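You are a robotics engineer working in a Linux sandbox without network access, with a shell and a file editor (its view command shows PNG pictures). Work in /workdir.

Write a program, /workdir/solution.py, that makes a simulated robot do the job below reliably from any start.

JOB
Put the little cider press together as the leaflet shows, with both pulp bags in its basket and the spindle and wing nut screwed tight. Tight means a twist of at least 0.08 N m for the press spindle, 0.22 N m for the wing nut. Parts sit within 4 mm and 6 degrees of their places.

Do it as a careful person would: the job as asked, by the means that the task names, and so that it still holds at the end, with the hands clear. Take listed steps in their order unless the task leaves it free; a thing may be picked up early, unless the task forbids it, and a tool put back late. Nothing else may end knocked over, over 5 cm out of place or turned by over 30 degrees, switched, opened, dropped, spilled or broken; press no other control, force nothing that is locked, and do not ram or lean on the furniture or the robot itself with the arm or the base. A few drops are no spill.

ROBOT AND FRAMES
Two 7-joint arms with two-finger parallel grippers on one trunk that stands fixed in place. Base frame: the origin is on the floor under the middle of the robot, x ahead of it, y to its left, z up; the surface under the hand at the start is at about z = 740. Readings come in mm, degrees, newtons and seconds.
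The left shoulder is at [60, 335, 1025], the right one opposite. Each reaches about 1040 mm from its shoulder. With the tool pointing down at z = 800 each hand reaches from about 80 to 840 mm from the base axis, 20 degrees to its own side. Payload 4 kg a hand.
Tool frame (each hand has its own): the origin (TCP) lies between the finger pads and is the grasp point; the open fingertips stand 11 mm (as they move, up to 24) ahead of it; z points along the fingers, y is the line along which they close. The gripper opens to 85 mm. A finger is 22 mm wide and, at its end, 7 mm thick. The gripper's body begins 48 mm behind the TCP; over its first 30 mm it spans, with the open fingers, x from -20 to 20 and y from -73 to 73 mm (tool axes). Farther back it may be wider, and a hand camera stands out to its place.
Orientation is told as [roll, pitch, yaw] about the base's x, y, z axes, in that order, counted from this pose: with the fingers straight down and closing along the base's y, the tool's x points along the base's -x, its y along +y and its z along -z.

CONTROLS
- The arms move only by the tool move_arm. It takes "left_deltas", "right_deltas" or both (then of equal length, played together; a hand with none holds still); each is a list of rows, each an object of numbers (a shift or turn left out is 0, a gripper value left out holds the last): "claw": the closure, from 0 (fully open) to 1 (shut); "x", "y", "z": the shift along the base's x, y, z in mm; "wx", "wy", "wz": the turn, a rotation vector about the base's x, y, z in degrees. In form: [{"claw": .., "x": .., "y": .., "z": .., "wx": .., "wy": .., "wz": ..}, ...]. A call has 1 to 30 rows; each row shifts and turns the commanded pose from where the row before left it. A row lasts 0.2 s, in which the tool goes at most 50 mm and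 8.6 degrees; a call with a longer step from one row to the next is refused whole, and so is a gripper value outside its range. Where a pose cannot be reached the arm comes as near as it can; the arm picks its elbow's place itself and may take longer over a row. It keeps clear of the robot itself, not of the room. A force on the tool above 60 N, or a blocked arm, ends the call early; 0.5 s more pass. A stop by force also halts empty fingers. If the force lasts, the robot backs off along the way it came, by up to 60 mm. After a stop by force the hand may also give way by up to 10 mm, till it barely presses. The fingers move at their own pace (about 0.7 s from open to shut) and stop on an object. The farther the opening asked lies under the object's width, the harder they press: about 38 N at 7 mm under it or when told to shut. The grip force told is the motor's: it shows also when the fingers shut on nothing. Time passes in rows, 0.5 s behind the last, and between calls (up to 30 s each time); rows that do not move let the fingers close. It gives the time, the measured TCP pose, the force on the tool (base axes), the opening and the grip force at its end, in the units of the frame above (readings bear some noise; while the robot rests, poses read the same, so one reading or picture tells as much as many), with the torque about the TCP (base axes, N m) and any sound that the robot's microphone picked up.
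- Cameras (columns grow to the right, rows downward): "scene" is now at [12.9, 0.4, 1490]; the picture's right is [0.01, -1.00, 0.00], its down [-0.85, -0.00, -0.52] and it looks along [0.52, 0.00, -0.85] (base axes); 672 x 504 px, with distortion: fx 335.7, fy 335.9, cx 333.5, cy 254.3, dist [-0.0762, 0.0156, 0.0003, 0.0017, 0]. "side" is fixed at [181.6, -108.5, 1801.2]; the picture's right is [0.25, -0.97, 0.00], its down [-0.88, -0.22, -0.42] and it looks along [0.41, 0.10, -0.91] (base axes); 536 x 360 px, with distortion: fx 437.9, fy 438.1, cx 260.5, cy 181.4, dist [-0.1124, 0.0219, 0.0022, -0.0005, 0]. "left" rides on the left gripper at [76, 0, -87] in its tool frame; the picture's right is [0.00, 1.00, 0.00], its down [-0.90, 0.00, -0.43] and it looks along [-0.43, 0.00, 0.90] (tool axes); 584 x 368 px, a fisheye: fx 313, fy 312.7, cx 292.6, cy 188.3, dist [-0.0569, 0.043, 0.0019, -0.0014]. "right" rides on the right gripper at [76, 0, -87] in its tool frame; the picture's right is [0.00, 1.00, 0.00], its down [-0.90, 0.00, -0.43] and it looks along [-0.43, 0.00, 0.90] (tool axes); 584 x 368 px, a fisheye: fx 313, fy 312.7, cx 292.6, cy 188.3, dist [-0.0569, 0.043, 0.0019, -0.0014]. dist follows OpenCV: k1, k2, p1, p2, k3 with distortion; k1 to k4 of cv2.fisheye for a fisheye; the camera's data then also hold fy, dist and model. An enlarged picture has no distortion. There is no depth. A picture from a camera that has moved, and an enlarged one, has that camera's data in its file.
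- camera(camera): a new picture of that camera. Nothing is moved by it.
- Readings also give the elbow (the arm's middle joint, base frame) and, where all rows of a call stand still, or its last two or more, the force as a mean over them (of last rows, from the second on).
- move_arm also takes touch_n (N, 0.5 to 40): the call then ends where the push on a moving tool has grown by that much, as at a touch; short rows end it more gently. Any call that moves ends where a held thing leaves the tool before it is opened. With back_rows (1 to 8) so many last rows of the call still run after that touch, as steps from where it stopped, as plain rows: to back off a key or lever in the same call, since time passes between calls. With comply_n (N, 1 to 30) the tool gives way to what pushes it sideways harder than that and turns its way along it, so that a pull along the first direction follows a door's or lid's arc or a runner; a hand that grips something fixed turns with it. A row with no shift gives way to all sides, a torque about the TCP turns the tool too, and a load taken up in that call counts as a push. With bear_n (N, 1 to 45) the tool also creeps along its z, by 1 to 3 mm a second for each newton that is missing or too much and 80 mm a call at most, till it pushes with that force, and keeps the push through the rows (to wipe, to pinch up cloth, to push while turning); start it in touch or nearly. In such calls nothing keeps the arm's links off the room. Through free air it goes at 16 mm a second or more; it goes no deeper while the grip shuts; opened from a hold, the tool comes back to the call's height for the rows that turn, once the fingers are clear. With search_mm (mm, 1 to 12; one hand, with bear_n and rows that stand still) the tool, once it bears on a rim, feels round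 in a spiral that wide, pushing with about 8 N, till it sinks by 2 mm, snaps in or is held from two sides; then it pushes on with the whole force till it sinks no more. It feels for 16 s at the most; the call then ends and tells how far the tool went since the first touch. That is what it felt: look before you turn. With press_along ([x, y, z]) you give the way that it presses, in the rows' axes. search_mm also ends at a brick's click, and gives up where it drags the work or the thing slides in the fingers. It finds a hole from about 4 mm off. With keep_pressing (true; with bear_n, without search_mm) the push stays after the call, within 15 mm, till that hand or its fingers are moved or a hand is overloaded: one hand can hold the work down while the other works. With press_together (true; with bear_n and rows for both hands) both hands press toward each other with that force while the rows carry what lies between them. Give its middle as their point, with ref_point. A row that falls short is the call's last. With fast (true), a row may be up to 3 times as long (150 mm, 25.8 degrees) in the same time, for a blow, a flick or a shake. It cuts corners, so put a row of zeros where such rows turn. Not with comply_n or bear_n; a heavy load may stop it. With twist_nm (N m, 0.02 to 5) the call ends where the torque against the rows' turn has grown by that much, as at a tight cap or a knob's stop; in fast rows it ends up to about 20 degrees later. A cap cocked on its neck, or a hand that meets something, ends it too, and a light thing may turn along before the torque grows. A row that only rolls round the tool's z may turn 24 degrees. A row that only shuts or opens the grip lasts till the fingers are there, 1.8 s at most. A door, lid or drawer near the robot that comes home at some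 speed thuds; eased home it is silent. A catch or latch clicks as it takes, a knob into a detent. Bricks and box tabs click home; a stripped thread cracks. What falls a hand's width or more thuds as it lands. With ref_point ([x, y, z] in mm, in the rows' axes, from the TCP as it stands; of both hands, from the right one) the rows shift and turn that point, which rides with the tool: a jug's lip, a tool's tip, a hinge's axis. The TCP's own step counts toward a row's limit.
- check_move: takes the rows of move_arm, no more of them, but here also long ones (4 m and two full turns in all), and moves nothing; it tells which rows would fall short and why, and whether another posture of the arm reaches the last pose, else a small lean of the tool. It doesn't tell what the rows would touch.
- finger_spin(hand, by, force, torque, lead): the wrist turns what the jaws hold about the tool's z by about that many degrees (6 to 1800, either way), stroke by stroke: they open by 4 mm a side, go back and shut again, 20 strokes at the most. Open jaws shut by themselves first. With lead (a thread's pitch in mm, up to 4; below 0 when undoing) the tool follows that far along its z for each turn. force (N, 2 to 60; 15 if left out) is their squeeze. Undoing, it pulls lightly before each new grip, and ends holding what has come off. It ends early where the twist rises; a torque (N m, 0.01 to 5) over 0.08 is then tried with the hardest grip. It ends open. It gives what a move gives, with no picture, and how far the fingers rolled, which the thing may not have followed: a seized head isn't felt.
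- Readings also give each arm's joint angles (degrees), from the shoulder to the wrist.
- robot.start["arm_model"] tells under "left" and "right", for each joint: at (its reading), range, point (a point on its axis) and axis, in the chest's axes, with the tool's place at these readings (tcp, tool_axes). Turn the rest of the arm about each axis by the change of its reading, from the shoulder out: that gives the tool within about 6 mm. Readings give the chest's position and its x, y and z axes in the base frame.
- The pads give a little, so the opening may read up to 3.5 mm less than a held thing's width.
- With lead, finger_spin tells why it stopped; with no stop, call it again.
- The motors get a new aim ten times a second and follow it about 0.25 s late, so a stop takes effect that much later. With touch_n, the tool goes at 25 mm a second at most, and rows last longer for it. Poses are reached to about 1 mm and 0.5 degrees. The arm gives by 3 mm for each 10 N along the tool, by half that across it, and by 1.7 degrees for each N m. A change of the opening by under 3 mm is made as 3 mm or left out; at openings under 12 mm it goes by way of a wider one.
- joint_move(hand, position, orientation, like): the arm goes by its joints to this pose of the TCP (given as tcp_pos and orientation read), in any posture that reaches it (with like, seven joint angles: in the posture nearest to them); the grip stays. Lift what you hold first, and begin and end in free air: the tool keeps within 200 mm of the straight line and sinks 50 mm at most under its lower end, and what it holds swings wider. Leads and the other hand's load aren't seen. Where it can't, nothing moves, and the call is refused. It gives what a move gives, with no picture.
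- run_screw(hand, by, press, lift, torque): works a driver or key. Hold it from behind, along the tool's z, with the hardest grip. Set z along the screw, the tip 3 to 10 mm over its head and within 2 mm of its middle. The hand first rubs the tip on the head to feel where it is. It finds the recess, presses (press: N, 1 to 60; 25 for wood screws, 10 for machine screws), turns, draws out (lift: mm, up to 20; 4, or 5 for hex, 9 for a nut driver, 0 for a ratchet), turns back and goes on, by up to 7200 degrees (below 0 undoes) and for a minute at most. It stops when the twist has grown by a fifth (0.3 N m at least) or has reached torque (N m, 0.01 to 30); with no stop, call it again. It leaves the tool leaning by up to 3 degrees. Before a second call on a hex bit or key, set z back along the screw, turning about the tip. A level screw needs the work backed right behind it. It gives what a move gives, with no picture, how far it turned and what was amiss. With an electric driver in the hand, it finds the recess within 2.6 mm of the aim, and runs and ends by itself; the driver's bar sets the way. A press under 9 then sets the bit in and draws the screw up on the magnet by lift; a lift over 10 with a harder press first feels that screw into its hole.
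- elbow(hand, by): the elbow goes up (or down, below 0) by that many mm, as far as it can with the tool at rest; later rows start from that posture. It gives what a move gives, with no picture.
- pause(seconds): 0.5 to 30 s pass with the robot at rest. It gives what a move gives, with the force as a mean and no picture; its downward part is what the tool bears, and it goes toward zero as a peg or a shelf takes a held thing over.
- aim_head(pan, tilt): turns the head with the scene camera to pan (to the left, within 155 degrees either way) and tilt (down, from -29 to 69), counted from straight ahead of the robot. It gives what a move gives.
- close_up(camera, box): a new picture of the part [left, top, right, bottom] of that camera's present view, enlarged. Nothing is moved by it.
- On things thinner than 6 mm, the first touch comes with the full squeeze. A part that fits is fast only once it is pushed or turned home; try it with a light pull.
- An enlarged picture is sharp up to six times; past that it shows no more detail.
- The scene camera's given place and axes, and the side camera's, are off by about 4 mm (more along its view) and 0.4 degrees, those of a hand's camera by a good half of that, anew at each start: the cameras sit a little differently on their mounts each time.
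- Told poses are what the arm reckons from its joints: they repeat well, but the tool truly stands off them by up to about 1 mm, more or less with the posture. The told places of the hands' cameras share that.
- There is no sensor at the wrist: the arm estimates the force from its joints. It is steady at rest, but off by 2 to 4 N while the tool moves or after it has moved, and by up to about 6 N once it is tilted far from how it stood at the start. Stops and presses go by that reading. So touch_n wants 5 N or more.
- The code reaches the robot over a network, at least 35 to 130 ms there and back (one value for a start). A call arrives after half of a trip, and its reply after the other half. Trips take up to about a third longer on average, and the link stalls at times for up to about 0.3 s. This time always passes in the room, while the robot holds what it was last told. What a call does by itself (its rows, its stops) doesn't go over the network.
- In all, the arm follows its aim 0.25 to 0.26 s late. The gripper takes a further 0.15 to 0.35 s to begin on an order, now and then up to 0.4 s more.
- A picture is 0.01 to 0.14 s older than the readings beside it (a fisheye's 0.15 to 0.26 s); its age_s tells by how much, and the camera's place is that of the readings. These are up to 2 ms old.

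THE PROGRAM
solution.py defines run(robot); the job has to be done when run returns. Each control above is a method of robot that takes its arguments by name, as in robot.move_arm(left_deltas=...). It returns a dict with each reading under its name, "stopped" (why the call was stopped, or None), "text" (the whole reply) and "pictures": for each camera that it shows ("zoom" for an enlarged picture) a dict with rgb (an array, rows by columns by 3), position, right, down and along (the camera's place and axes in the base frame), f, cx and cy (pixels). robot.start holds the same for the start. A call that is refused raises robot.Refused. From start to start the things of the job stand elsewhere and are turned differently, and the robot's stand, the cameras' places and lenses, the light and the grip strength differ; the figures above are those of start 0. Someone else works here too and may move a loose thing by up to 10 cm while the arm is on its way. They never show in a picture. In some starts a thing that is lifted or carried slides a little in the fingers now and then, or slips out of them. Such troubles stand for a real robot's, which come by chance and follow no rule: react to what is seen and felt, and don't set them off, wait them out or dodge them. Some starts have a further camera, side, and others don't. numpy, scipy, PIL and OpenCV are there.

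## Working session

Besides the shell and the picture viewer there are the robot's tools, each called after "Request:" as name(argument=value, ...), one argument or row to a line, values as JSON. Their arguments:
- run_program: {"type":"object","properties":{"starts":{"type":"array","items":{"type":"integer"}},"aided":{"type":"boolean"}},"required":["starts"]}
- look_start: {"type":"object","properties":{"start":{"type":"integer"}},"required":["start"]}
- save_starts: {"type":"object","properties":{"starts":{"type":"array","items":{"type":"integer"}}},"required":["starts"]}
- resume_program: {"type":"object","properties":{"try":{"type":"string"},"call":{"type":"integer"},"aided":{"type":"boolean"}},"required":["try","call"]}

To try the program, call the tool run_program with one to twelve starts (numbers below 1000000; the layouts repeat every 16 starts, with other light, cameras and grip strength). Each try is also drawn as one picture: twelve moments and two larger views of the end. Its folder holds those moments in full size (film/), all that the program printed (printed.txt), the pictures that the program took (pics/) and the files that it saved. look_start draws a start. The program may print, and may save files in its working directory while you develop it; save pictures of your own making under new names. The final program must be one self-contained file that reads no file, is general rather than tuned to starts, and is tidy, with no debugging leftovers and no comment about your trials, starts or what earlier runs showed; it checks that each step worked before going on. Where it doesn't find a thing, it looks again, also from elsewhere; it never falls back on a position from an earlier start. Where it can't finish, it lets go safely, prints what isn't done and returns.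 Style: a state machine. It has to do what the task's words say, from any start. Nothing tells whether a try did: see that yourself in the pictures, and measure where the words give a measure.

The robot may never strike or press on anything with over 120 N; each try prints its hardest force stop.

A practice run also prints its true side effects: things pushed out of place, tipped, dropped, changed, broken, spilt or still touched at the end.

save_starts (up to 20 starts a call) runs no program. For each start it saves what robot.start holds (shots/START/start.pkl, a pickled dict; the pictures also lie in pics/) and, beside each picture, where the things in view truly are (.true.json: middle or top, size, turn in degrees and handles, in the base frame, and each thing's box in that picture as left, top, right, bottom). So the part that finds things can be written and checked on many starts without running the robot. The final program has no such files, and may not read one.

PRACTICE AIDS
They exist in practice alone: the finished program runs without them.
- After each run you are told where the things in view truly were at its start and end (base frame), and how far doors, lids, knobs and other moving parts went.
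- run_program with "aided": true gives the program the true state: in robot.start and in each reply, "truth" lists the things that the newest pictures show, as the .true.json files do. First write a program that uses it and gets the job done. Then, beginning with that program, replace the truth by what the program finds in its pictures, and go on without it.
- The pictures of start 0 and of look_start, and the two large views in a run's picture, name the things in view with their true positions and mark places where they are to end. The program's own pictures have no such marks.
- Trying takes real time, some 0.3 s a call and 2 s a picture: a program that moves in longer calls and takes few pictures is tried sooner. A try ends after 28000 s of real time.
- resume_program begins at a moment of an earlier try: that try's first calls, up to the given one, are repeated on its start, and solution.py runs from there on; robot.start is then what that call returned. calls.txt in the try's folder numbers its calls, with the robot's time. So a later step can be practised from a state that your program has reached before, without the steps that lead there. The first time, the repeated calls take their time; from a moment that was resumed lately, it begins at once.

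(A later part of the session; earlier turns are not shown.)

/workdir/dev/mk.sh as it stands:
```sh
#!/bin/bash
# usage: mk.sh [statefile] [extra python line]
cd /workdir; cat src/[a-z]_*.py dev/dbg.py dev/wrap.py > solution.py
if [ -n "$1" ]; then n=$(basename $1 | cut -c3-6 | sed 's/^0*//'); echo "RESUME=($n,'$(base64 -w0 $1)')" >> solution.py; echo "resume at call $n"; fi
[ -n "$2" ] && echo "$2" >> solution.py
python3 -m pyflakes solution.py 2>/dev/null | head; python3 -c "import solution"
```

```bash
cd /workdir; dev/mk.sh "" "LIMIT_S=6000; MAXTR=9"; tail -3 solution.py
```

```text
    else: job=Job(robot); job.run()
    print('pan',job.bench.pan and ps(job.bench.pan.pose),'calls',_n['calls'],'t',job.link.readings['t'],'real %.0f'%(_time.time()-_n['t0']))
LIMIT_S=6000; MAXTR=9
```

Request:
run_program(
  starts=[80,81,82,83,84,85,86,87,88,89,90,91],
  aided=false,
)

```text
start 80: the program ran to its end; ended at 1841 s after 1025 calls; force stops 0; side effects: none; picture: runs/037_start80/film.png
truly, at the start (base frame, mm): cider press pan middle [533.0, -9.0, 767.0], turned -172.0 degrees; oak stave middle [466.0, 335.0, 805.0], turned -90.0 degrees; oak stave middle [466.0, 285.0, 805.0], turned -90.0 degrees; oak stave middle [466.0, 235.0, 805.0], turned -90.0 degrees; oak stave middle [466.0, 185.0, 805.0], turned -90.0 degrees; oak stave middle [521.0, 335.0, 805.0], turned -90.0 degrees; oak stave middle [521.0, 285.0, 805.0], turned -90.0 degrees; oak stave middle [521.0, 235.0, 805.0], turned -90.0 degrees; oak stave middle [521.0, 185.0, 805.0], turned -90.0 degrees; basket hoop middle [703.0, 282.0, 749.0], turned 2.0 degrees; pulp bag middle [735.0, -206.0, 792.0], turned -134.0 degrees; half round board middle [675.0, -489.0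, 753.0], turned -102.0 degrees; pressing block middle [785.0, -353.0, 752.0], turned 101.0 degrees; pulp bag middle [732.0, -28.0, 792.0], turned -151.0 degrees; half round board middle [452.0, -209.0, 753.0], turned -155.0 degrees; pressing block middle [600.0, -198.0, 752.0], turned 102.0 degrees
truly, at the end (base frame, mm): cider press pan middle [533.0, -9.0, 767.0], turned -172.0 degrees; oak stave middle [507.0, 27.0, 835.0], turned 31.0 degrees; oak stave middle [521.0, -74.0, 835.0], turned 166.0 degrees; oak stave middle [548.0, 33.0, 835.0], turned 166.0 degrees; oak stave middle [582.0, 7.0, 835.0], turned -59.0 degrees; oak stave middle [563.0, -67.0, 835.0], turned -149.0 degrees; oak stave middle [587.0, -34.0, 835.0], turned -104.0 degrees; oak stave middle [482.0, -7.0, 835.0], turned -104.0 degrees; oak stave middle [488.0, -48.0, 835.0], turned -59.0 degrees; basket hoop middle [533.0, -20.0, 888.0], turned -18.0 degrees; pulp bag middle [559.0, -16.0, 828.0], turned 9.0 degrees; half round board middle [510.0, -24.0, 893.0], turned -171.0 degrees; pressing block middle [527.0, 0.0, 904.0], turned 16.0 degrees; pulp bag middle [510.0, -24.0, 828.0], turned -172.0 degrees; half round board middle [559.0, -17.0, 893.0], turned 8.0 degrees; pressing block middle [538.0, -42.0, 904.0], turned 9.0 degrees
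#80 Trouble while the robot puts the part into its seat: the stave has left the fingers.
#99 Trouble while the robot takes the part: the fingers did not get the stave.
#443 Trouble while the robot takes the part: the fingers met something beside the pulp bag.
#569 Trouble while the robot puts the part into its seat: the pan is not to be made out where it was.
#707 Trouble while the robot takes the part: the block is not where it was seen.
#1025 The press is put together.
#1025 pan (532.2 -20.3 739.9 yaw -163.5 tilt 0.0) calls 1025 t 1840.9 real 3509

start 81: the program ran to its end; ended at 1609 s after 867 calls; force stops 0; side effects: none; picture: runs/037_start81/film.png
truly, at the start (base frame, mm): cider press pan middle [501.0, 170.0, 767.0], turned -92.0 degrees; oak stave middle [416.0, 485.0, 805.0], turned -90.0 degrees; oak stave middle [416.0, 435.0, 805.0], turned -90.0 degrees; oak stave middle [416.0, 385.0, 805.0], turned -90.0 degrees; oak stave middle [416.0, 335.0, 805.0], turned -90.0 degrees; oak stave middle [471.0, 485.0, 805.0], turned -90.0 degrees; oak stave middle [471.0, 435.0, 805.0], turned -90.0 degrees; oak stave middle [471.0, 385.0, 805.0], turned -90.0 degrees; oak stave middle [471.0, 335.0, 805.0], turned -90.0 degrees; basket hoop middle [658.0, 445.0, 749.0], turned 171.0 degrees; pulp bag middle [662.0, 91.0, 792.0], turned 8.0 degrees; half round board middle [597.0, -298.0, 753.0], turned 49.0 degrees; pressing block middle [448.0, -201.0, 752.0], turned 91.0 degrees; pulp bag middle [638.0, -57.0, 792.0], turned 150.0 degrees; half round board middle [501.0, 17.0, 753.0], turned -79.0 degrees; pressing block middle [402.0, -11.0, 752.0], turned 76.0 degrees
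truly, at the end (base frame, mm): cider press pan middle [501.0, 170.0, 767.0], turned -92.0 degrees; oak stave middle [564.0, 148.0, 835.0], turned -114.0 degrees; oak stave middle [461.0, 150.0, 835.0], turned -69.0 degrees; oak stave middle [494.0, 221.0, 835.0], turned -159.0 degrees; oak stave middle [536.0, 220.0, 835.0], turned -24.0 degrees; oak stave middle [565.0, 190.0, 835.0], turned -69.0 degrees; oak stave middle [463.0, 192.0, 835.0], turned -114.0 degrees; oak stave middle [491.0, 119.0, 835.0], turned -24.0 degrees; oak stave middle [533.0, 118.0, 835.0], turned -159.0 degrees; basket hoop middle [513.0, 169.0, 887.0], turned 168.0 degrees; pulp bag middle [514.0, 143.0, 828.0], turned -90.0 degrees; half round board middle [514.0, 195.0, 893.0], turned 88.0 degrees; pressing block middle [492.0, 169.0, 904.0], turned 89.0 degrees; pulp bag middle [515.0, 195.0, 828.0], turned 88.0 degrees; half round board middle [512.0, 144.0, 893.0], turned -94.0 degrees; pressing block middle [534.0, 168.0, 904.0], turned 89.0 degrees
#528 Trouble while the robot takes the part: the fingers did not get the block.
#605 Trouble while the robot takes the part: the washer has left the fingers.
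#629 Trouble while the robot sets the part down within the builder's reach: the washer has left the fingers.
#867 The press is put together.
#867 pan (513.9 168.7 740.5 yaw -91.6 tilt 0.0) calls 867 t 1608.0 real 3269

start 82: the program ran to its end; ended at 1689 s after 908 calls; force stops 0; side effects: none; picture: runs/037_start82/film.png
truly, at the start (base frame, mm): cider press pan middle [701.0, 79.0, 767.0], turned 82.0 degrees; oak stave middle [516.0, 385.0, 805.0], turned -90.0 degrees; oak stave middle [516.0, 335.0, 805.0], turned -90.0 degrees; oak stave middle [516.0, 285.0, 805.0], turned -90.0 degrees; oak stave middle [516.0, 235.0, 805.0], turned -90.0 degrees; oak stave middle [571.0, 385.0, 805.0], turned -90.0 degrees; oak stave middle [571.0, 335.0, 805.0], turned -90.0 degrees; oak stave middle [571.0, 285.0, 805.0], turned -90.0 degrees; oak stave middle [571.0, 235.0, 805.0], turned -90.0 degrees; basket hoop middle [695.0, 393.0, 749.0], turned -97.0 degrees; pulp bag middle [834.0, -113.0, 792.0], turned 175.0 degrees; half round board middle [721.0, -110.0, 753.0], turned -72.0 degrees; pressing block middle [715.0, -342.0, 752.0], turned 45.0 degrees; pulp bag middle [704.0, -425.0, 792.0], turned -73.0 degrees; half round board middle [530.0, -320.0, 753.0], turned 65.0 degrees; pressing block middle [639.0, -182.0, 752.0], turned 84.0 degrees
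truly, at the end (base frame, mm): cider press pan middle [657.0, 85.0, 767.0], turned 82.0 degrees; oak stave middle [592.0, 73.0, 835.0], turned -75.0 degrees; oak stave middle [617.0, 39.0, 835.0], turned -30.0 degrees; oak stave middle [659.0, 34.0, 835.0], turned -165.0 degrees; oak stave middle [692.0, 59.0, 835.0], turned -120.0 degrees; oak stave middle [597.0, 114.0, 835.0], turned -120.0 degrees; oak stave middle [630.0, 140.0, 835.0], turned -165.0 degrees; oak stave middle [672.0, 134.0, 835.0], turned -30.0 degrees; oak stave middle [698.0, 101.0, 835.0], turned -75.0 degrees; basket hoop middle [645.0, 87.0, 887.0], turned -106.0 degrees; pulp bag middle [647.0, 111.0, 828.0], turned 83.0 degrees; half round board middle [648.0, 111.0, 893.0], turned 82.0 degrees; pressing block middle [666.0, 83.0, 904.0], turned 82.0 degrees; pulp bag middle [642.0, 62.0, 828.0], turned -98.0 degrees; half round board middle [642.0, 62.0, 893.0], turned -98.0 degrees; pressing block middle [624.0, 90.0, 904.0], turned 82.0 degrees
#908 The press is put together.
#908 pan (644.9 86.1 739.7 yaw 82.5 tilt 0.0) calls 908 t 1688.0 real 3413

start 83: the program ran to its end; ended at 1686 s after 956 calls; force stops 0; side effects: none; picture: runs/037_start83/film.png
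truly, at the start (base frame, mm): cider press pan middle [501.0, 101.0, 767.0], turned 165.0 degrees; oak stave middle [416.0, 435.0, 805.0], turned -90.0 degrees; oak stave middle [416.0, 385.0, 805.0], turned -90.0 degrees; oak stave middle [416.0, 335.0, 805.0], turned -90.0 degrees; oak stave middle [416.0, 285.0, 805.0], turned -90.0 degrees; oak stave middle [471.0, 435.0, 805.0], turned -90.0 degrees; oak stave middle [471.0, 385.0, 805.0], turned -90.0 degrees; oak stave middle [471.0, 335.0, 805.0], turned -90.0 degrees; oak stave middle [471.0, 285.0, 805.0], turned -90.0 degrees; basket hoop middle [626.0, 478.0, 749.0], turned 7.0 degrees; pulp bag middle [783.0, -140.0, 792.0], turned 146.0 degrees; half round board middle [421.0, -377.0, 753.0], turned 80.0 degrees; pressing block middle [693.0, -288.0, 752.0], turned 68.0 degrees; pulp bag middle [649.0, -117.0, 792.0], turned -29.0 degrees; half round board middle [470.0, -273.0, 753.0], turned -135.0 degrees; pressing block middle [598.0, -300.0, 752.0], turned -55.0 degrees
truly, at the end (base frame, mm): cider press pan middle [501.0, 101.0, 767.0], turned 165.0 degrees; oak stave middle [542.0, 57.0, 835.0], turned -127.0 degrees; oak stave middle [443.0, 83.0, 835.0], turned -82.0 degrees; oak stave middle [465.0, 46.0, 835.0], turned -37.0 degrees; oak stave middle [505.0, 35.0, 835.0], turned -173.0 degrees; oak stave middle [552.0, 97.0, 835.0], turned -82.0 degrees; oak stave middle [454.0, 123.0, 835.0], turned -127.0 degrees; oak stave middle [490.0, 144.0, 835.0], turned -172.0 degrees; oak stave middle [531.0, 134.0, 835.0], turned -37.0 degrees; basket hoop middle [498.0, 91.0, 887.0], turned -35.0 degrees; pulp bag middle [474.0, 96.0, 828.0], turned 165.0 degrees; half round board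 middle [474.0, 97.0, 893.0], turned 165.0 degrees; pressing block middle [493.0, 69.0, 904.0], turned -15.0 degrees; pulp bag middle [524.0, 87.0, 828.0], turned -12.0 degrees; half round board middle [522.0, 85.0, 893.0], turned -15.0 degrees; pressing block middle [505.0, 111.0, 904.0], turned -15.0 degrees
#444 Trouble while the robot puts the part into its seat: the pulp bag has left the fingers.
#687 Trouble while the robot sets the part down within the builder's reach: the block has left the fingers.
#956 The press is put together.
#956 pan (498.7 91.1 739.9 yaw 165.7 tilt 0.0) calls 956 t 1686.0 real 3397

start 84: the program ran to its end; ended at 1508 s after 843 calls; force stops 0; side effects: none; picture: runs/037_start84/film.png
truly, at the start (base frame, mm): cider press pan middle [517.0, 124.0, 767.0], turned -175.0 degrees; oak stave middle [366.0, 435.0, 805.0], turned -90.0 degrees; oak stave middle [366.0, 385.0, 805.0], turned -90.0 degrees; oak stave middle [366.0, 335.0, 805.0], turned -90.0 degrees; oak stave middle [366.0, 285.0, 805.0], turned -90.0 degrees; oak stave middle [421.0, 435.0, 805.0], turned -90.0 degrees; oak stave middle [421.0, 385.0, 805.0], turned -90.0 degrees; oak stave middle [421.0, 335.0, 805.0], turned -90.0 degrees; oak stave middle [421.0, 285.0, 805.0], turned -90.0 degrees; basket hoop middle [641.0, 461.0, 749.0], turned 65.0 degrees; pulp bag middle [536.0, -80.0, 792.0], turned -20.0 degrees; half round board middle [339.0, -59.0, 753.0], turned -92.0 degrees; pressing block middle [365.0, 34.0, 752.0], turned 87.0 degrees; pulp bag middle [629.0, -382.0, 792.0], turned -69.0 degrees; half round board middle [357.0, -177.0, 753.0], turned -92.0 degrees; pressing block middle [491.0, -371.0, 752.0],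 turned -5.0 degrees
truly, at the end (base frame, mm): cider press pan middle [517.0, 124.0, 767.0], turned -175.0 degrees; oak stave middle [567.0, 137.0, 835.0], turned -63.0 degrees; oak stave middle [466.0, 128.0, 835.0], turned -108.0 degrees; oak stave middle [534.0, 164.0, 835.0], turned -18.0 degrees; oak stave middle [570.0, 95.0, 835.0], turned -108.0 degrees; oak stave middle [502.0, 59.0, 835.0], turned 162.0 degrees; oak stave middle [493.0, 160.0, 835.0], turned -153.0 degrees; oak stave middle [469.0, 87.0, 835.0], turned -63.0 degrees; oak stave middle [543.0, 63.0, 835.0], turned -153.0 degrees; basket hoop middle [517.0, 112.0, 887.0], turned 40.0 degrees; pulp bag middle [543.0, 115.0, 828.0], turned 6.0 degrees; half round board middle [494.0, 109.0, 893.0], turned -175.0 degrees; pressing block middle [520.0, 89.0, 904.0], turned -175.0 degrees; pulp bag middle [494.0, 108.0, 828.0], turned -173.0 degrees; half round board middle [542.0, 113.0, 893.0], turned 5.0 degrees; pressing block middle [517.0, 133.0, 904.0], turned 4.0 degrees
#843 The press is put together.
#843 pan (517.0 111.4 740.0 yaw -175.3 tilt 0.0) calls 843 t 1507.0 real 3089

start 85: the program ran to its end; ended at 1285 s after 682 calls; force stops 0; side effects: none; picture: runs/037_start85/film.png
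truly, at the start (base frame, mm): cider press pan middle [485.0, 108.0, 767.0], turned -90.0 degrees; oak stave middle [366.0, 485.0, 805.0], turned -90.0 degrees; oak stave middle [366.0, 435.0, 805.0], turned -90.0 degrees; oak stave middle [366.0, 385.0, 805.0], turned -90.0 degrees; oak stave middle [366.0, 335.0, 805.0], turned -90.0 degrees; oak stave middle [421.0, 485.0, 805.0], turned -90.0 degrees; oak stave middle [421.0, 435.0, 805.0], turned -90.0 degrees; oak stave middle [421.0, 385.0, 805.0], turned -90.0 degrees; oak stave middle [421.0, 335.0, 805.0], turned -90.0 degrees; basket hoop middle [608.0, 456.0, 749.0], turned 94.0 degrees; pulp bag middle [571.0, -47.0, 792.0], turned 122.0 degrees; half round board middle [314.0, 166.0, 753.0], turned -6.0 degrees; pressing block middle [404.0, -135.0, 752.0], turned 99.0 degrees; pulp bag middle [441.0, -265.0, 792.0], turned -179.0 degrees; half round board middle [618.0, -341.0, 753.0], turned 15.0 degrees; pressing block middle [674.0, -91.0, 752.0], turned -55.0 degrees
truly, at the end (base frame, mm): cider press pan middle [485.0, 108.0, 767.0], turned -90.0 degrees; oak stave middle [547.0, 129.0, 835.0], turned -68.0 degrees; oak stave middle [446.0, 129.0, 835.0], turned -112.0 degrees; oak stave middle [446.0, 86.0, 835.0], turned -67.0 degrees; oak stave middle [518.0, 58.0, 835.0], turned -157.0 degrees; oak stave middle [476.0, 57.0, 835.0], turned 158.0 degrees; oak stave middle [476.0, 159.0, 835.0], turned -157.0 degrees; oak stave middle [518.0, 159.0, 835.0], turned -22.0 degrees; oak stave middle [547.0, 87.0, 835.0], turned -112.0 degrees; basket hoop middle [496.0, 108.0, 887.0], turned 68.0 degrees; pulp bag middle [497.0, 83.0, 828.0], turned -90.0 degrees; half round board middle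 [497.0, 83.0, 893.0], turned -90.0 degrees; pressing block middle [404.0, -135.0, 752.0], turned 99.0 degrees; pulp bag middle [497.0, 135.0, 828.0], turned 90.0 degrees; half round board middle [475.0, -255.0, 756.0], turned -91.0 degrees; pressing block middle [674.0, -91.0, 752.0], turned -55.0 degrees
#277 Trouble while the robot puts the part into its seat: the hoop has left the fingers.
#504 Trouble while the robot takes the part: the board is not where it was seen.
#527 Trouble while the robot sets the part down within the builder's reach: the board has left the fingers.
#548 Trouble while the robot takes the part: the fingers met something beside the board.
#569 Trouble while the robot takes the part: the fingers did not get the board.
#591 Trouble while the robot takes the part: the fingers did not get the board.
#613 Trouble while the robot takes the part: the fingers did not get the board.
#634 Trouble while the robot takes the part: the fingers did not get the board.
#655 Trouble while the robot takes the part: the fingers did not get the board.
#680 Trouble while the robot takes the part: the fingers did not get the board.
#680 Not done: board, block, block, washer, wing nut.
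#682 pan (496.1 108.4 739.9 yaw -90.1 tilt 0.0) calls 682 t 1285.0 real 2422

start 86: the program ran to its end; ended at 1537 s after 826 calls; force stops 0; side effects: none; picture: runs/037_start86/film.png
truly, at the start (base frame, mm): cider press pan middle [604.0, 163.0, 767.0], turned 95.0 degrees; oak stave middle [466.0, 485.0, 805.0], turned -90.0 degrees; oak stave middle [466.0, 435.0, 805.0], turned -90.0 degrees; oak stave middle [466.0, 385.0, 805.0], turned -90.0 degrees; oak stave middle [466.0, 335.0, 805.0], turned -90.0 degrees; oak stave middle [521.0, 485.0, 805.0], turned -90.0 degrees; oak stave middle [521.0, 435.0, 805.0], turned -90.0 degrees; oak stave middle [521.0, 385.0, 805.0], turned -90.0 degrees; oak stave middle [521.0, 335.0, 805.0], turned -90.0 degrees; basket hoop middle [722.0, 420.0, 749.0], turned -98.0 degrees; pulp bag middle [740.0, -6.0, 792.0], turned 27.0 degrees; half round board middle [628.0, -57.0, 753.0], turned -123.0 degrees; pressing block middle [523.0, -21.0, 752.0], turned 97.0 degrees; pulp bag middle [466.0, -261.0, 792.0], turned -41.0 degrees; half round board middle [440.0, -77.0, 753.0], turned 90.0 degrees; pressing block middle [444.0, -146.0, 752.0], turned 21.0 degrees
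truly, at the end (base frame, mm): cider press pan middle [604.0, 163.0, 767.0], turned 95.0 degrees; oak stave middle [641.0, 187.0, 835.0], turned -63.0 degrees; oak stave middle [540.0, 178.0, 835.0], turned -108.0 degrees; oak stave middle [543.0, 137.0, 835.0], turned -62.0 degrees; oak stave middle [617.0, 114.0, 835.0], turned -153.0 degrees; oak stave middle [576.0, 109.0, 835.0], turned 163.0 degrees; oak stave middle [567.0, 210.0, 835.0], turned -153.0 degrees; oak stave middle [608.0, 214.0, 835.0], turned -18.0 degrees; oak stave middle [644.0, 145.0, 835.0], turned -108.0 degrees; basket hoop middle [592.0, 163.0, 888.0], turned -124.0 degrees; pulp bag middle [590.0, 186.0, 828.0], turned 96.0 degrees; half round board middle [594.0, 139.0, 893.0], turned -85.0 degrees; pressing block middle [613.0, 164.0, 904.0], turned 95.0 degrees; pulp bag middle [594.0, 137.0, 828.0], turned -83.0 degrees; half round board middle [589.0, 187.0, 893.0], turned 95.0 degrees; pressing block middle [571.0, 161.0, 904.0], turned 95.0 degrees
#826 The press is put together.
#826 pan (592.6 162.2 739.9 yaw 95.1 tilt 0.0) calls 826 t 1535.9 real 3109

start 87: the program ran to its end; ended at 1673 s after 910 calls; force stops 0; side effects: none; picture: runs/037_start87/film.png
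truly, at the start (base frame, mm): cider press pan middle [671.0, 78.0, 767.0], turned 1.0 degrees; oak stave middle [466.0, 385.0, 805.0], turned -90.0 degrees; oak stave middle [466.0, 335.0, 805.0], turned -90.0 degrees; oak stave middle [466.0, 285.0, 805.0], turned -90.0 degrees; oak stave middle [466.0, 235.0, 805.0], turned -90.0 degrees; oak stave middle [521.0, 385.0, 805.0], turned -90.0 degrees; oak stave middle [521.0, 335.0, 805.0], turned -90.0 degrees; oak stave middle [521.0, 285.0, 805.0], turned -90.0 degrees; oak stave middle [521.0, 235.0, 805.0], turned -90.0 degrees; basket hoop middle [658.0, 348.0, 749.0], turned 27.0 degrees; pulp bag middle [726.0, -123.0, 792.0], turned 116.0 degrees; half round board middle [484.0, -154.0, 753.0], turned -1.0 degrees; pressing block middle [656.0, -400.0, 752.0], turned 132.0 degrees; pulp bag middle [464.0, -335.0, 792.0], turned -176.0 degrees; half round board middle [464.0, -23.0, 753.0], turned 166.0 degrees; pressing block middle [715.0, -268.0, 752.0], turned 123.0 degrees
truly, at the end (base frame, mm): cider press pan middle [642.0, 74.0, 767.0], turned 2.0 degrees; oak stave middle [692.0, 108.0, 835.0], turned -66.0 degrees; oak stave middle [620.0, 136.0, 835.0], turned -156.0 degrees; oak stave middle [661.0, 137.0, 835.0], turned -21.0 degrees; oak stave middle [693.0, 66.0, 835.0], turned -111.0 degrees; oak stave middle [622.0, 35.0, 835.0], turned -21.0 degrees; oak stave middle [590.0, 105.0, 835.0], turned -111.0 degrees; oak stave middle [591.0, 64.0, 835.0], turned -66.0 degrees; oak stave middle [664.0, 36.0, 835.0], turned -156.0 degrees; basket hoop middle [641.0, 86.0, 887.0], turned -3.0 degrees; pulp bag middle [616.0, 81.0, 828.0], turned -175.0 degrees; half round board middle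 [665.0, 86.0, 893.0], turned 1.0 degrees; pressing block middle [643.0, 64.0, 904.0], turned -179.0 degrees; pulp bag middle [667.0, 85.0, 828.0], turned 2.0 degrees; half round board middle [615.0, 85.0, 893.0], turned -179.0 degrees; pressing block middle [641.0, 107.0, 904.0], turned -178.0 degrees
#910 The press is put together.
#910 pan (641.3 85.8 739.8 yaw 1.5 tilt 0.0) calls 910 t 1672.8 real 3368

start 88: the program ran to its end; ended at 1790 s after 928 calls; force stops 0; side effects: none; picture: runs/037_start88/film.png
truly, at the start (base frame, mm): cider press pan middle [585.0, 92.0, 767.0], turned -16.0 degrees; oak stave middle [466.0, 435.0, 805.0], turned -90.0 degrees; oak stave middle [466.0, 385.0, 805.0], turned -90.0 degrees; oak stave middle [466.0, 335.0, 805.0], turned -90.0 degrees; oak stave middle [466.0, 285.0, 805.0], turned -90.0 degrees; oak stave middle [521.0, 435.0, 805.0], turned -90.0 degrees; oak stave middle [521.0, 385.0, 805.0], turned -90.0 degrees; oak stave middle [521.0, 335.0, 805.0], turned -90.0 degrees; oak stave middle [521.0, 285.0, 805.0], turned -90.0 degrees; basket hoop middle [712.0, 432.0, 749.0], turned -67.0 degrees; pulp bag middle [547.0, -92.0, 792.0], turned 107.0 degrees; half round board middle [609.0, -274.0, 753.0], turned -80.0 degrees; pressing block middle [564.0, -185.0, 752.0], turned -55.0 degrees; pulp bag middle [463.0, -268.0, 792.0], turned -55.0 degrees; half round board middle [471.0, -170.0, 753.0], turned -90.0 degrees; pressing block middle [450.0, -392.0, 752.0], turned -169.0 degrees
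truly, at the end (base frame, mm): cider press pan middle [585.0, 92.0, 767.0], turned -16.0 degrees; oak stave middle [632.0, 70.0, 835.0], turned -128.0 degrees; oak stave middle [534.0, 97.0, 835.0], turned -83.0 degrees; oak stave middle [582.0, 158.0, 835.0], turned -173.0 degrees; oak stave middle [595.0, 49.0, 835.0], turned -173.0 degrees; oak stave middle [643.0, 111.0, 835.0], turned -83.0 degrees; oak stave middle [545.0, 137.0, 835.0], turned -128.0 degrees; oak stave middle [555.0, 61.0, 835.0], turned -38.0 degrees; oak stave middle [622.0, 147.0, 835.0], turned -38.0 degrees; basket hoop middle [589.0, 104.0, 887.0], turned -83.0 degrees; pulp bag middle [615.0, 97.0, 828.0], turned -15.0 degrees; half round board middle [564.0, 111.0, 893.0], turned 164.0 degrees; pressing block middle [595.0, 125.0, 904.0], turned -15.0 degrees; pulp bag middle [565.0, 110.0, 828.0], turned 165.0 degrees; half round board middle [613.0, 97.0, 893.0], turned -16.0 degrees; pressing block middle [583.0, 84.0, 904.0], turned 165.0 degrees
#19 Trouble while the robot learns how the cameras sit: the left arm fell short.
#70 Trouble while the robot puts the part into its seat: the left arm fell short.
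#623 Trouble while the robot takes the part: the block is not where it was seen.
#928 The press is put together.
#928 pan (588.8 103.3 740.1 yaw -15.8 tilt 0.0) calls 928 t 1788.6 real 3551

start 89: the program ran to its end; ended at 1692 s after 947 calls; force stops 0; side effects: none; picture: runs/037_start89/film.png
truly, at the start (base frame, mm): cider press pan middle [622.0, 63.0, 767.0], turned -12.0 degrees; oak stave middle [466.0, 385.0, 805.0], turned -90.0 degrees; oak stave middle [466.0, 335.0, 805.0], turned -90.0 degrees; oak stave middle [466.0, 285.0, 805.0], turned -90.0 degrees; oak stave middle [466.0, 235.0, 805.0], turned -90.0 degrees; oak stave middle [521.0, 385.0, 805.0], turned -90.0 degrees; oak stave middle [521.0, 335.0, 805.0], turned -90.0 degrees; oak stave middle [521.0, 285.0, 805.0], turned -90.0 degrees; oak stave middle [521.0, 235.0, 805.0], turned -90.0 degrees; basket hoop middle [684.0, 411.0, 749.0], turned 56.0 degrees; pulp bag middle [647.0, -216.0, 792.0], turned 115.0 degrees; half round board middle [427.0, -193.0, 753.0], turned 180.0 degrees; pressing block middle [741.0, -234.0, 752.0], turned 160.0 degrees; pulp bag middle [773.0, -71.0, 792.0], turned 2.0 degrees; half round board middle [508.0, -325.0, 753.0], turned -85.0 degrees; pressing block middle [525.0, -210.0, 752.0], turned 30.0 degrees
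truly, at the end (base frame, mm): cider press pan middle [622.0, 63.0, 767.0], turned -12.0 degrees; oak stave middle [570.0, 65.0, 835.0], turned -80.0 degrees; oak stave middle [593.0, 30.0, 835.0], turned -35.0 degrees; oak stave middle [634.0, 21.0, 835.0], turned -170.0 degrees; oak stave middle [669.0, 43.0, 835.0], turned -125.0 degrees; oak stave middle [579.0, 106.0, 835.0], turned -125.0 degrees; oak stave middle [615.0, 129.0, 835.0], turned -170.0 degrees; oak stave middle [656.0, 119.0, 835.0], turned -35.0 degrees; oak stave middle [678.0, 85.0, 835.0], turned -80.0 degrees; basket hoop middle [624.0, 76.0, 888.0], turned 44.0 degrees; pulp bag middle [649.0, 71.0, 828.0], turned -10.0 degrees; half round board middle [647.0, 70.0, 893.0], turned -12.0 degrees; pressing block middle [629.0, 98.0, 904.0], turned 168.0 degrees; pulp bag middle [600.0, 80.0, 828.0], turned 171.0 degrees; half round board middle [600.0, 81.0, 893.0], turned 168.0 degrees; pressing block middle [621.0, 55.0, 904.0], turned -12.0 degrees
#706 Trouble while the robot puts the part into its seat: the wing nut has left the fingers.
#736 Trouble while the robot looks for a missing thing with the hands' cameras: no wing nut is to be seen.
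#766 Trouble while the robot looks for a missing thing with the hands' cameras: no wing nut is to be seen.
#796 Trouble while the robot looks for a missing thing with the hands' cameras: no wing nut is to be seen.
#826 Trouble while the robot looks for a missing thing with the hands' cameras: no wing nut is to be seen.
#856 Trouble while the robot looks for a missing thing with the hands' cameras: no wing nut is to be seen.
#886 Trouble while the robot looks for a missing thing with the hands' cameras: no wing nut is to be seen.
#916 Trouble while the robot looks for a missing thing with the hands' cameras: no wing nut is to be seen.
#946 Trouble while the robot looks for a missing thing with the hands' cameras: no wing nut is to be seen.
#946 Not done: wing nut.
#947 pan (623.7 76.2 739.8 yaw -12.4 tilt 0.0) calls 947 t 1691.9 real 2995

start 90: the program ran to its end; ended at 1479 s after 813 calls; force stops 0; side effects: none; picture: runs/037_start90/film.png
truly, at the start (base frame, mm): cider press pan middle [494.0, 161.0, 767.0], turned 79.0 degrees; oak stave middle [416.0, 485.0, 805.0], turned -90.0 degrees; oak stave middle [416.0, 435.0, 805.0], turned -90.0 degrees; oak stave middle [416.0, 385.0, 805.0], turned -90.0 degrees; oak stave middle [416.0, 335.0, 805.0], turned -90.0 degrees; oak stave middle [471.0, 485.0, 805.0], turned -90.0 degrees; oak stave middle [471.0, 435.0, 805.0], turned -90.0 degrees; oak stave middle [471.0, 385.0, 805.0], turned -90.0 degrees; oak stave middle [471.0, 335.0, 805.0], turned -90.0 degrees; basket hoop middle [655.0, 489.0, 749.0], turned -127.0 degrees; pulp bag middle [687.0, 25.0, 792.0], turned 6.0 degrees; half round board middle [573.0, -92.0, 753.0], turned 43.0 degrees; pressing block middle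 [447.0, -205.0, 752.0], turned 74.0 degrees; pulp bag middle [335.0, -112.0, 792.0], turned 158.0 degrees; half round board middle [728.0, -145.0, 753.0], turned -160.0 degrees; pressing block middle [432.0, -44.0, 752.0], turned 2.0 degrees
truly, at the end (base frame, mm): cider press pan middle [494.0, 161.0, 767.0], turned 79.0 degrees; oak stave middle [528.0, 133.0, 835.0], turned -123.0 degrees; oak stave middle [428.0, 152.0, 835.0], turned -79.0 degrees; oak stave middle [471.0, 217.0, 835.0], turned -168.0 degrees; oak stave middle [493.0, 109.0, 835.0], turned -169.0 degrees; oak stave middle [536.0, 174.0, 835.0], turned -79.0 degrees; oak stave middle [436.0, 194.0, 835.0], turned -124.0 degrees; oak stave middle [452.0, 118.0, 835.0], turned -34.0 degrees; oak stave middle [512.0, 209.0, 835.0], turned -34.0 degrees; basket hoop middle [482.0, 163.0, 887.0], turned -135.0 degrees; pulp bag middle [486.0, 188.0, 828.0], turned 80.0 degrees; half round board middle [479.0, 140.0, 893.0], turned -101.0 degrees; pressing block middle [504.0, 159.0, 904.0], turned 79.0 degrees; pulp bag middle [477.0, 139.0, 828.0], turned -101.0 degrees; half round board middle [487.0, 189.0, 893.0], turned 79.0 degrees; pressing block middle [461.0, 166.0, 904.0], turned 79.0 degrees
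#392 Trouble while the robot takes the part: the fingers met something beside the pulp bag.
#813 The press is put together.
#813 pan (482.3 163.1 740.2 yaw 79.2 tilt 0.0) calls 813 t 1478.6 real 3013

start 91: the program ran to its end; ended at 1623 s after 932 calls; force stops 0; side effects: none; picture: runs/037_start91/film.png
truly, at the start (base frame, mm): cider press pan middle [610.0, 199.0, 767.0], turned 115.0 degrees; oak stave middle [515.0, 535.0, 805.0], turned -90.0 degrees; oak stave middle [515.0, 485.0, 805.0], turned -90.0 degrees; oak stave middle [515.0, 435.0, 805.0], turned -90.0 degrees; oak stave middle [515.0, 385.0, 805.0], turned -90.0 degrees; oak stave middle [570.0, 535.0, 805.0], turned -90.0 degrees; oak stave middle [570.0, 485.0, 805.0], turned -90.0 degrees; oak stave middle [570.0, 435.0, 805.0], turned -90.0 degrees; oak stave middle [570.0, 385.0, 805.0], turned -90.0 degrees; basket hoop middle [735.0, 487.0, 749.0], turned -167.0 degrees; pulp bag middle [799.0, 138.0, 792.0], turned -145.0 degrees; half round board middle [471.0, -2.0, 753.0], turned 152.0 degrees; pressing block middle [466.0, -162.0, 752.0], turned 30.0 degrees; pulp bag middle [576.0, -37.0, 792.0], turned -117.0 degrees; half round board middle [511.0, -298.0, 753.0], turned -54.0 degrees; pressing block middle [709.0, -231.0, 752.0], turned 84.0 degrees
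truly, at the end (base frame, mm): cider press pan middle [610.0, 199.0, 767.0], turned 114.0 degrees; oak stave middle [636.0, 234.0, 835.0], turned -43.0 degrees; oak stave middle [597.0, 249.0, 835.0], turned -178.0 degrees; oak stave middle [544.0, 192.0, 835.0], turned -88.0 degrees; oak stave middle [639.0, 156.0, 835.0], turned -133.0 degrees; oak stave middle [601.0, 139.0, 835.0], turned -178.0 degrees; oak stave middle [562.0, 154.0, 835.0], turned -43.0 degrees; oak stave middle [559.0, 231.0, 835.0], turned -133.0 degrees; oak stave middle [654.0, 196.0, 835.0], turned -88.0 degrees; basket hoop middle [599.0, 194.0, 887.0], turned 159.0 degrees; pulp bag middle [589.0, 217.0, 828.0], turned 114.0 degrees; half round board middle [611.0, 170.0, 893.0], turned -66.0 degrees; pressing block middle [619.0, 203.0, 904.0], turned 114.0 degrees; pulp bag middle [609.0, 171.0, 828.0], turned -66.0 degrees; half round board middle [588.0, 217.0, 893.0], turned 115.0 degrees; pressing block middle [580.0, 185.0, 904.0], turned 115.0 degrees
#134 Trouble while the robot puts the part into its seat: the stave has left the fingers.
#240 Trouble while the robot takes the part: the stave has left the fingers.
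#521 Trouble while the robot takes the part: the board is not where it was seen.
#699 Trouble while the robot puts the part into its seat: the washer has left the fingers.
#932 The press is put together.
#932 pan (599.5 194.2 740.0 yaw 114.4 tilt 0.0) calls 932 t 1622.3 real 3244
```

```bash
cd /workdir; sed -n '/#5[0-9][0-9] .*PICK board/,$p' runs/037_start85/log.txt | cut -c1-190 | head -50; echo ======; sed -n '/PICK wing/,$p' runs/037_start89/log.txt | cut -c1-190 | head -40
```

```text
#517 t1002 r1913 PICK board right (507.0 -350.9 739.9 yaw 11.1 tilt 0.0)
      #521 find board 1.83 (508.1 -350.7 739.9 yaw 11.6 tilt 0.0) 
#525 t1020 r1939 SET_DOWN 
      #527 stop[r] stopped in row 11 (right hand): the held thing lef F[1.1, -0.8, -0.3] T[-0.09, -0.06, -0.07] z913.0 ['heard: thud']
Trouble while the robot sets the part down within the builder's reach: the board has left the fingers.
#527 t1025 r1949 RECOVER 
#528 t1027 r1952 SURVEY 
      survey pan 1.56, board 1.40, block 1.68, block 1.61, ng nut 1.62, washer 1.35
#537 t1031 r1972 FIND_PAN 
      #539 pan (495.7 108.3 739.9 yaw -88.9 tilt 0.0) q0.73
#539 t1038 r1983 PICK board right (478.0 -236.1 739.9 yaw -99.2 tilt 0.0)
      #544 find board 1.19 (464.0 -233.3 739.9 yaw -91.7 tilt 0.0) 
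      #548 stop[r] stopped in row 10 (right hand): the force on the t F[1.6, 0.4, -1.6] T[-0.21, 0.18, -0.02] z787.9 
Trouble while the robot takes the part: the fingers met something beside the board.
#548 t1058 r2013 RECOVER 
#549 t1060 r2017 SURVEY 
      survey pan 1.56, board 1.29, block 1.69, block 1.62, ng nut 1.61, washer 1.35
#559 t1067 r2041 FIND_PAN 
      #561 pan (496.1 108.5 739.9 yaw -88.9 tilt 0.0) q0.76
#561 t1074 r2052 PICK board right (477.0 -228.4 739.9 yaw -95.5 tilt 0.0)
      #565 find board 1.14 (466.6 -226.6 739.9 yaw -95.1 tilt 0.0) 
Trouble while the robot takes the part: the fingers did not get the board.
#569 t1094 r2087 RECOVER 
#570 t1096 r2089 SURVEY 
      survey pan 1.57, board 1.27, block 1.68, block 1.63, ng nut 1.60, washer 1.35
#580 t1103 r2110 FIND_PAN 
      #582 pan (495.9 108.7 739.9 yaw -89.0 tilt 0.0) q0.75
#582 t1110 r2121 PICK board right (477.0 -227.6 739.9 yaw -95.3 tilt 0.0)
      #586 find board 1.20 (467.4 -226.6 739.9 yaw -93.8 tilt 0.0) 
Trouble while the robot takes the part: the fingers did not get the board.
#591 t1131 r2154 RECOVER 
#592 t1133 r2157 SURVEY 
      survey pan 1.57, board 1.27, block 1.66, block 1.59, ng nut 1.63, washer 1.35
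#602 t1140 r2181 FIND_PAN 
      #604 pan (495.9 108.5 739.9 yaw -89.1 tilt 0.0) q0.77
#604 t1146 r2191 PICK board right (478.4 -227.6 739.9 yaw -94.0 tilt 0.0)
      #608 find board 1.25 (466.8 -226.0 739.9 yaw -93.5 tilt 0.0) 
Trouble while the robot takes the part: the fingers did not get the board.
#613 t1168 r2224 RECOVER 
#614 t1170 r2227 SURVEY 
      survey pan 1.57, board 1.28, block 1.68, block 1.63, ng nut 1.58, washer 1.35
#624 t1177 r2249 FIND_PAN 
      #626 pan (496.0 108.5 739.9 yaw -88.9 tilt 0.0) q0.75
#626 t1184 r2258 PICK board right (479.6 -228.0 739.9 yaw -93.0 tilt 0.0)
      #630 find board 1.22 (467.5 -226.9 739.9 yaw -92.4 tilt 0.0) 
Trouble while the robot takes the part: the fingers did not get the board.
#634 t1203 r2287 RECOVER 
#635 t1205 r2289 SURVEY 
      survey pan 1.58, board 1.30, block 1.68, block 1.64, ng nut 1.63, washer 1.36
#645 t1212 r2311 FIND_PAN 
======
#695 t1275 r2362 PICK wing nut left (589.3 -109.2 739.8 yaw 5.2 tilt 0.0)
      #699 find wing nut 1.71 (586.1 -109.6 739.8 yaw 6.2 tilt 0.0) 
#705 t1295 r2387 SEAT 
      #706 stop[l] stopped in row 5 (left hand): the held thing left  F[-1.1, 0.2, 3.1] T[0.01, -0.28, 0.07] z894.5 
Trouble while the robot puts the part into its seat: the wing nut has left the fingers.
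#706 t1297 r2391 RECOVER 
#707 t1299 r2394 SURVEY 
      survey pan 1.64, ng nut 0.99
#716 t1306 r2414 FIND_PAN 
      #718 pan (623.9 75.4 739.8 yaw -12.5 tilt 0.0) q0.79
#718 t1312 r2422 SEEK 
      #721 find wing nut 0.82 (546.7 -66.7 739.8 yaw 5.1 tilt 0.0) 
      #723 find wing nut 0.85 (587.2 -69.2 739.8 yaw -0.1 tilt 0.0) 
      #725 find wing nut 0.00 None 
      #727 find wing nut 0.00 None 
      #730 find wing nut 0.00 None 
      #732 find wing nut 0.00 None 
      #734 find wing nut 0.00 None 
      #736 find wing nut 0.00 None 
Trouble while the robot looks for a missing thing with the hands' cameras: no wing nut is to be seen.
#736 t1353 r2480 RECOVER 
#737 t1355 r2482 SURVEY 
      survey pan 1.65, ng nut 0.98
#746 t1358 r2495 FIND_PAN 
      #748 pan (624.3 75.6 739.8 yaw -12.2 tilt 0.0) q0.76
#748 t1364 r2504 SEEK 
      #751 find wing nut 0.82 (546.4 -66.5 739.8 yaw 4.7 tilt 0.0) 
      #753 find wing nut 0.89 (587.5 -68.9 739.8 yaw 12.0 tilt 0.0) 
      #755 find wing nut 0.00 None 
      #757 find wing nut 0.00 None 
      #760 find wing nut 0.00 None 
      #762 find wing nut 0.00 None 
      #764 find wing nut 0.00 None 
      #766 find wing nut 0.00 None 
Trouble while the robot looks for a missing thing with the hands' cameras: no wing nut is to be seen.
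#766 t1401 r2557 RECOVER 
#767 t1403 r2559 SURVEY 
      survey pan 1.64, ng nut 0.99
#776 t1406 r2571 FIND_PAN 
      #778 pan (623.9 75.5 739.8 yaw -12.2 tilt 0.0) q0.75
```

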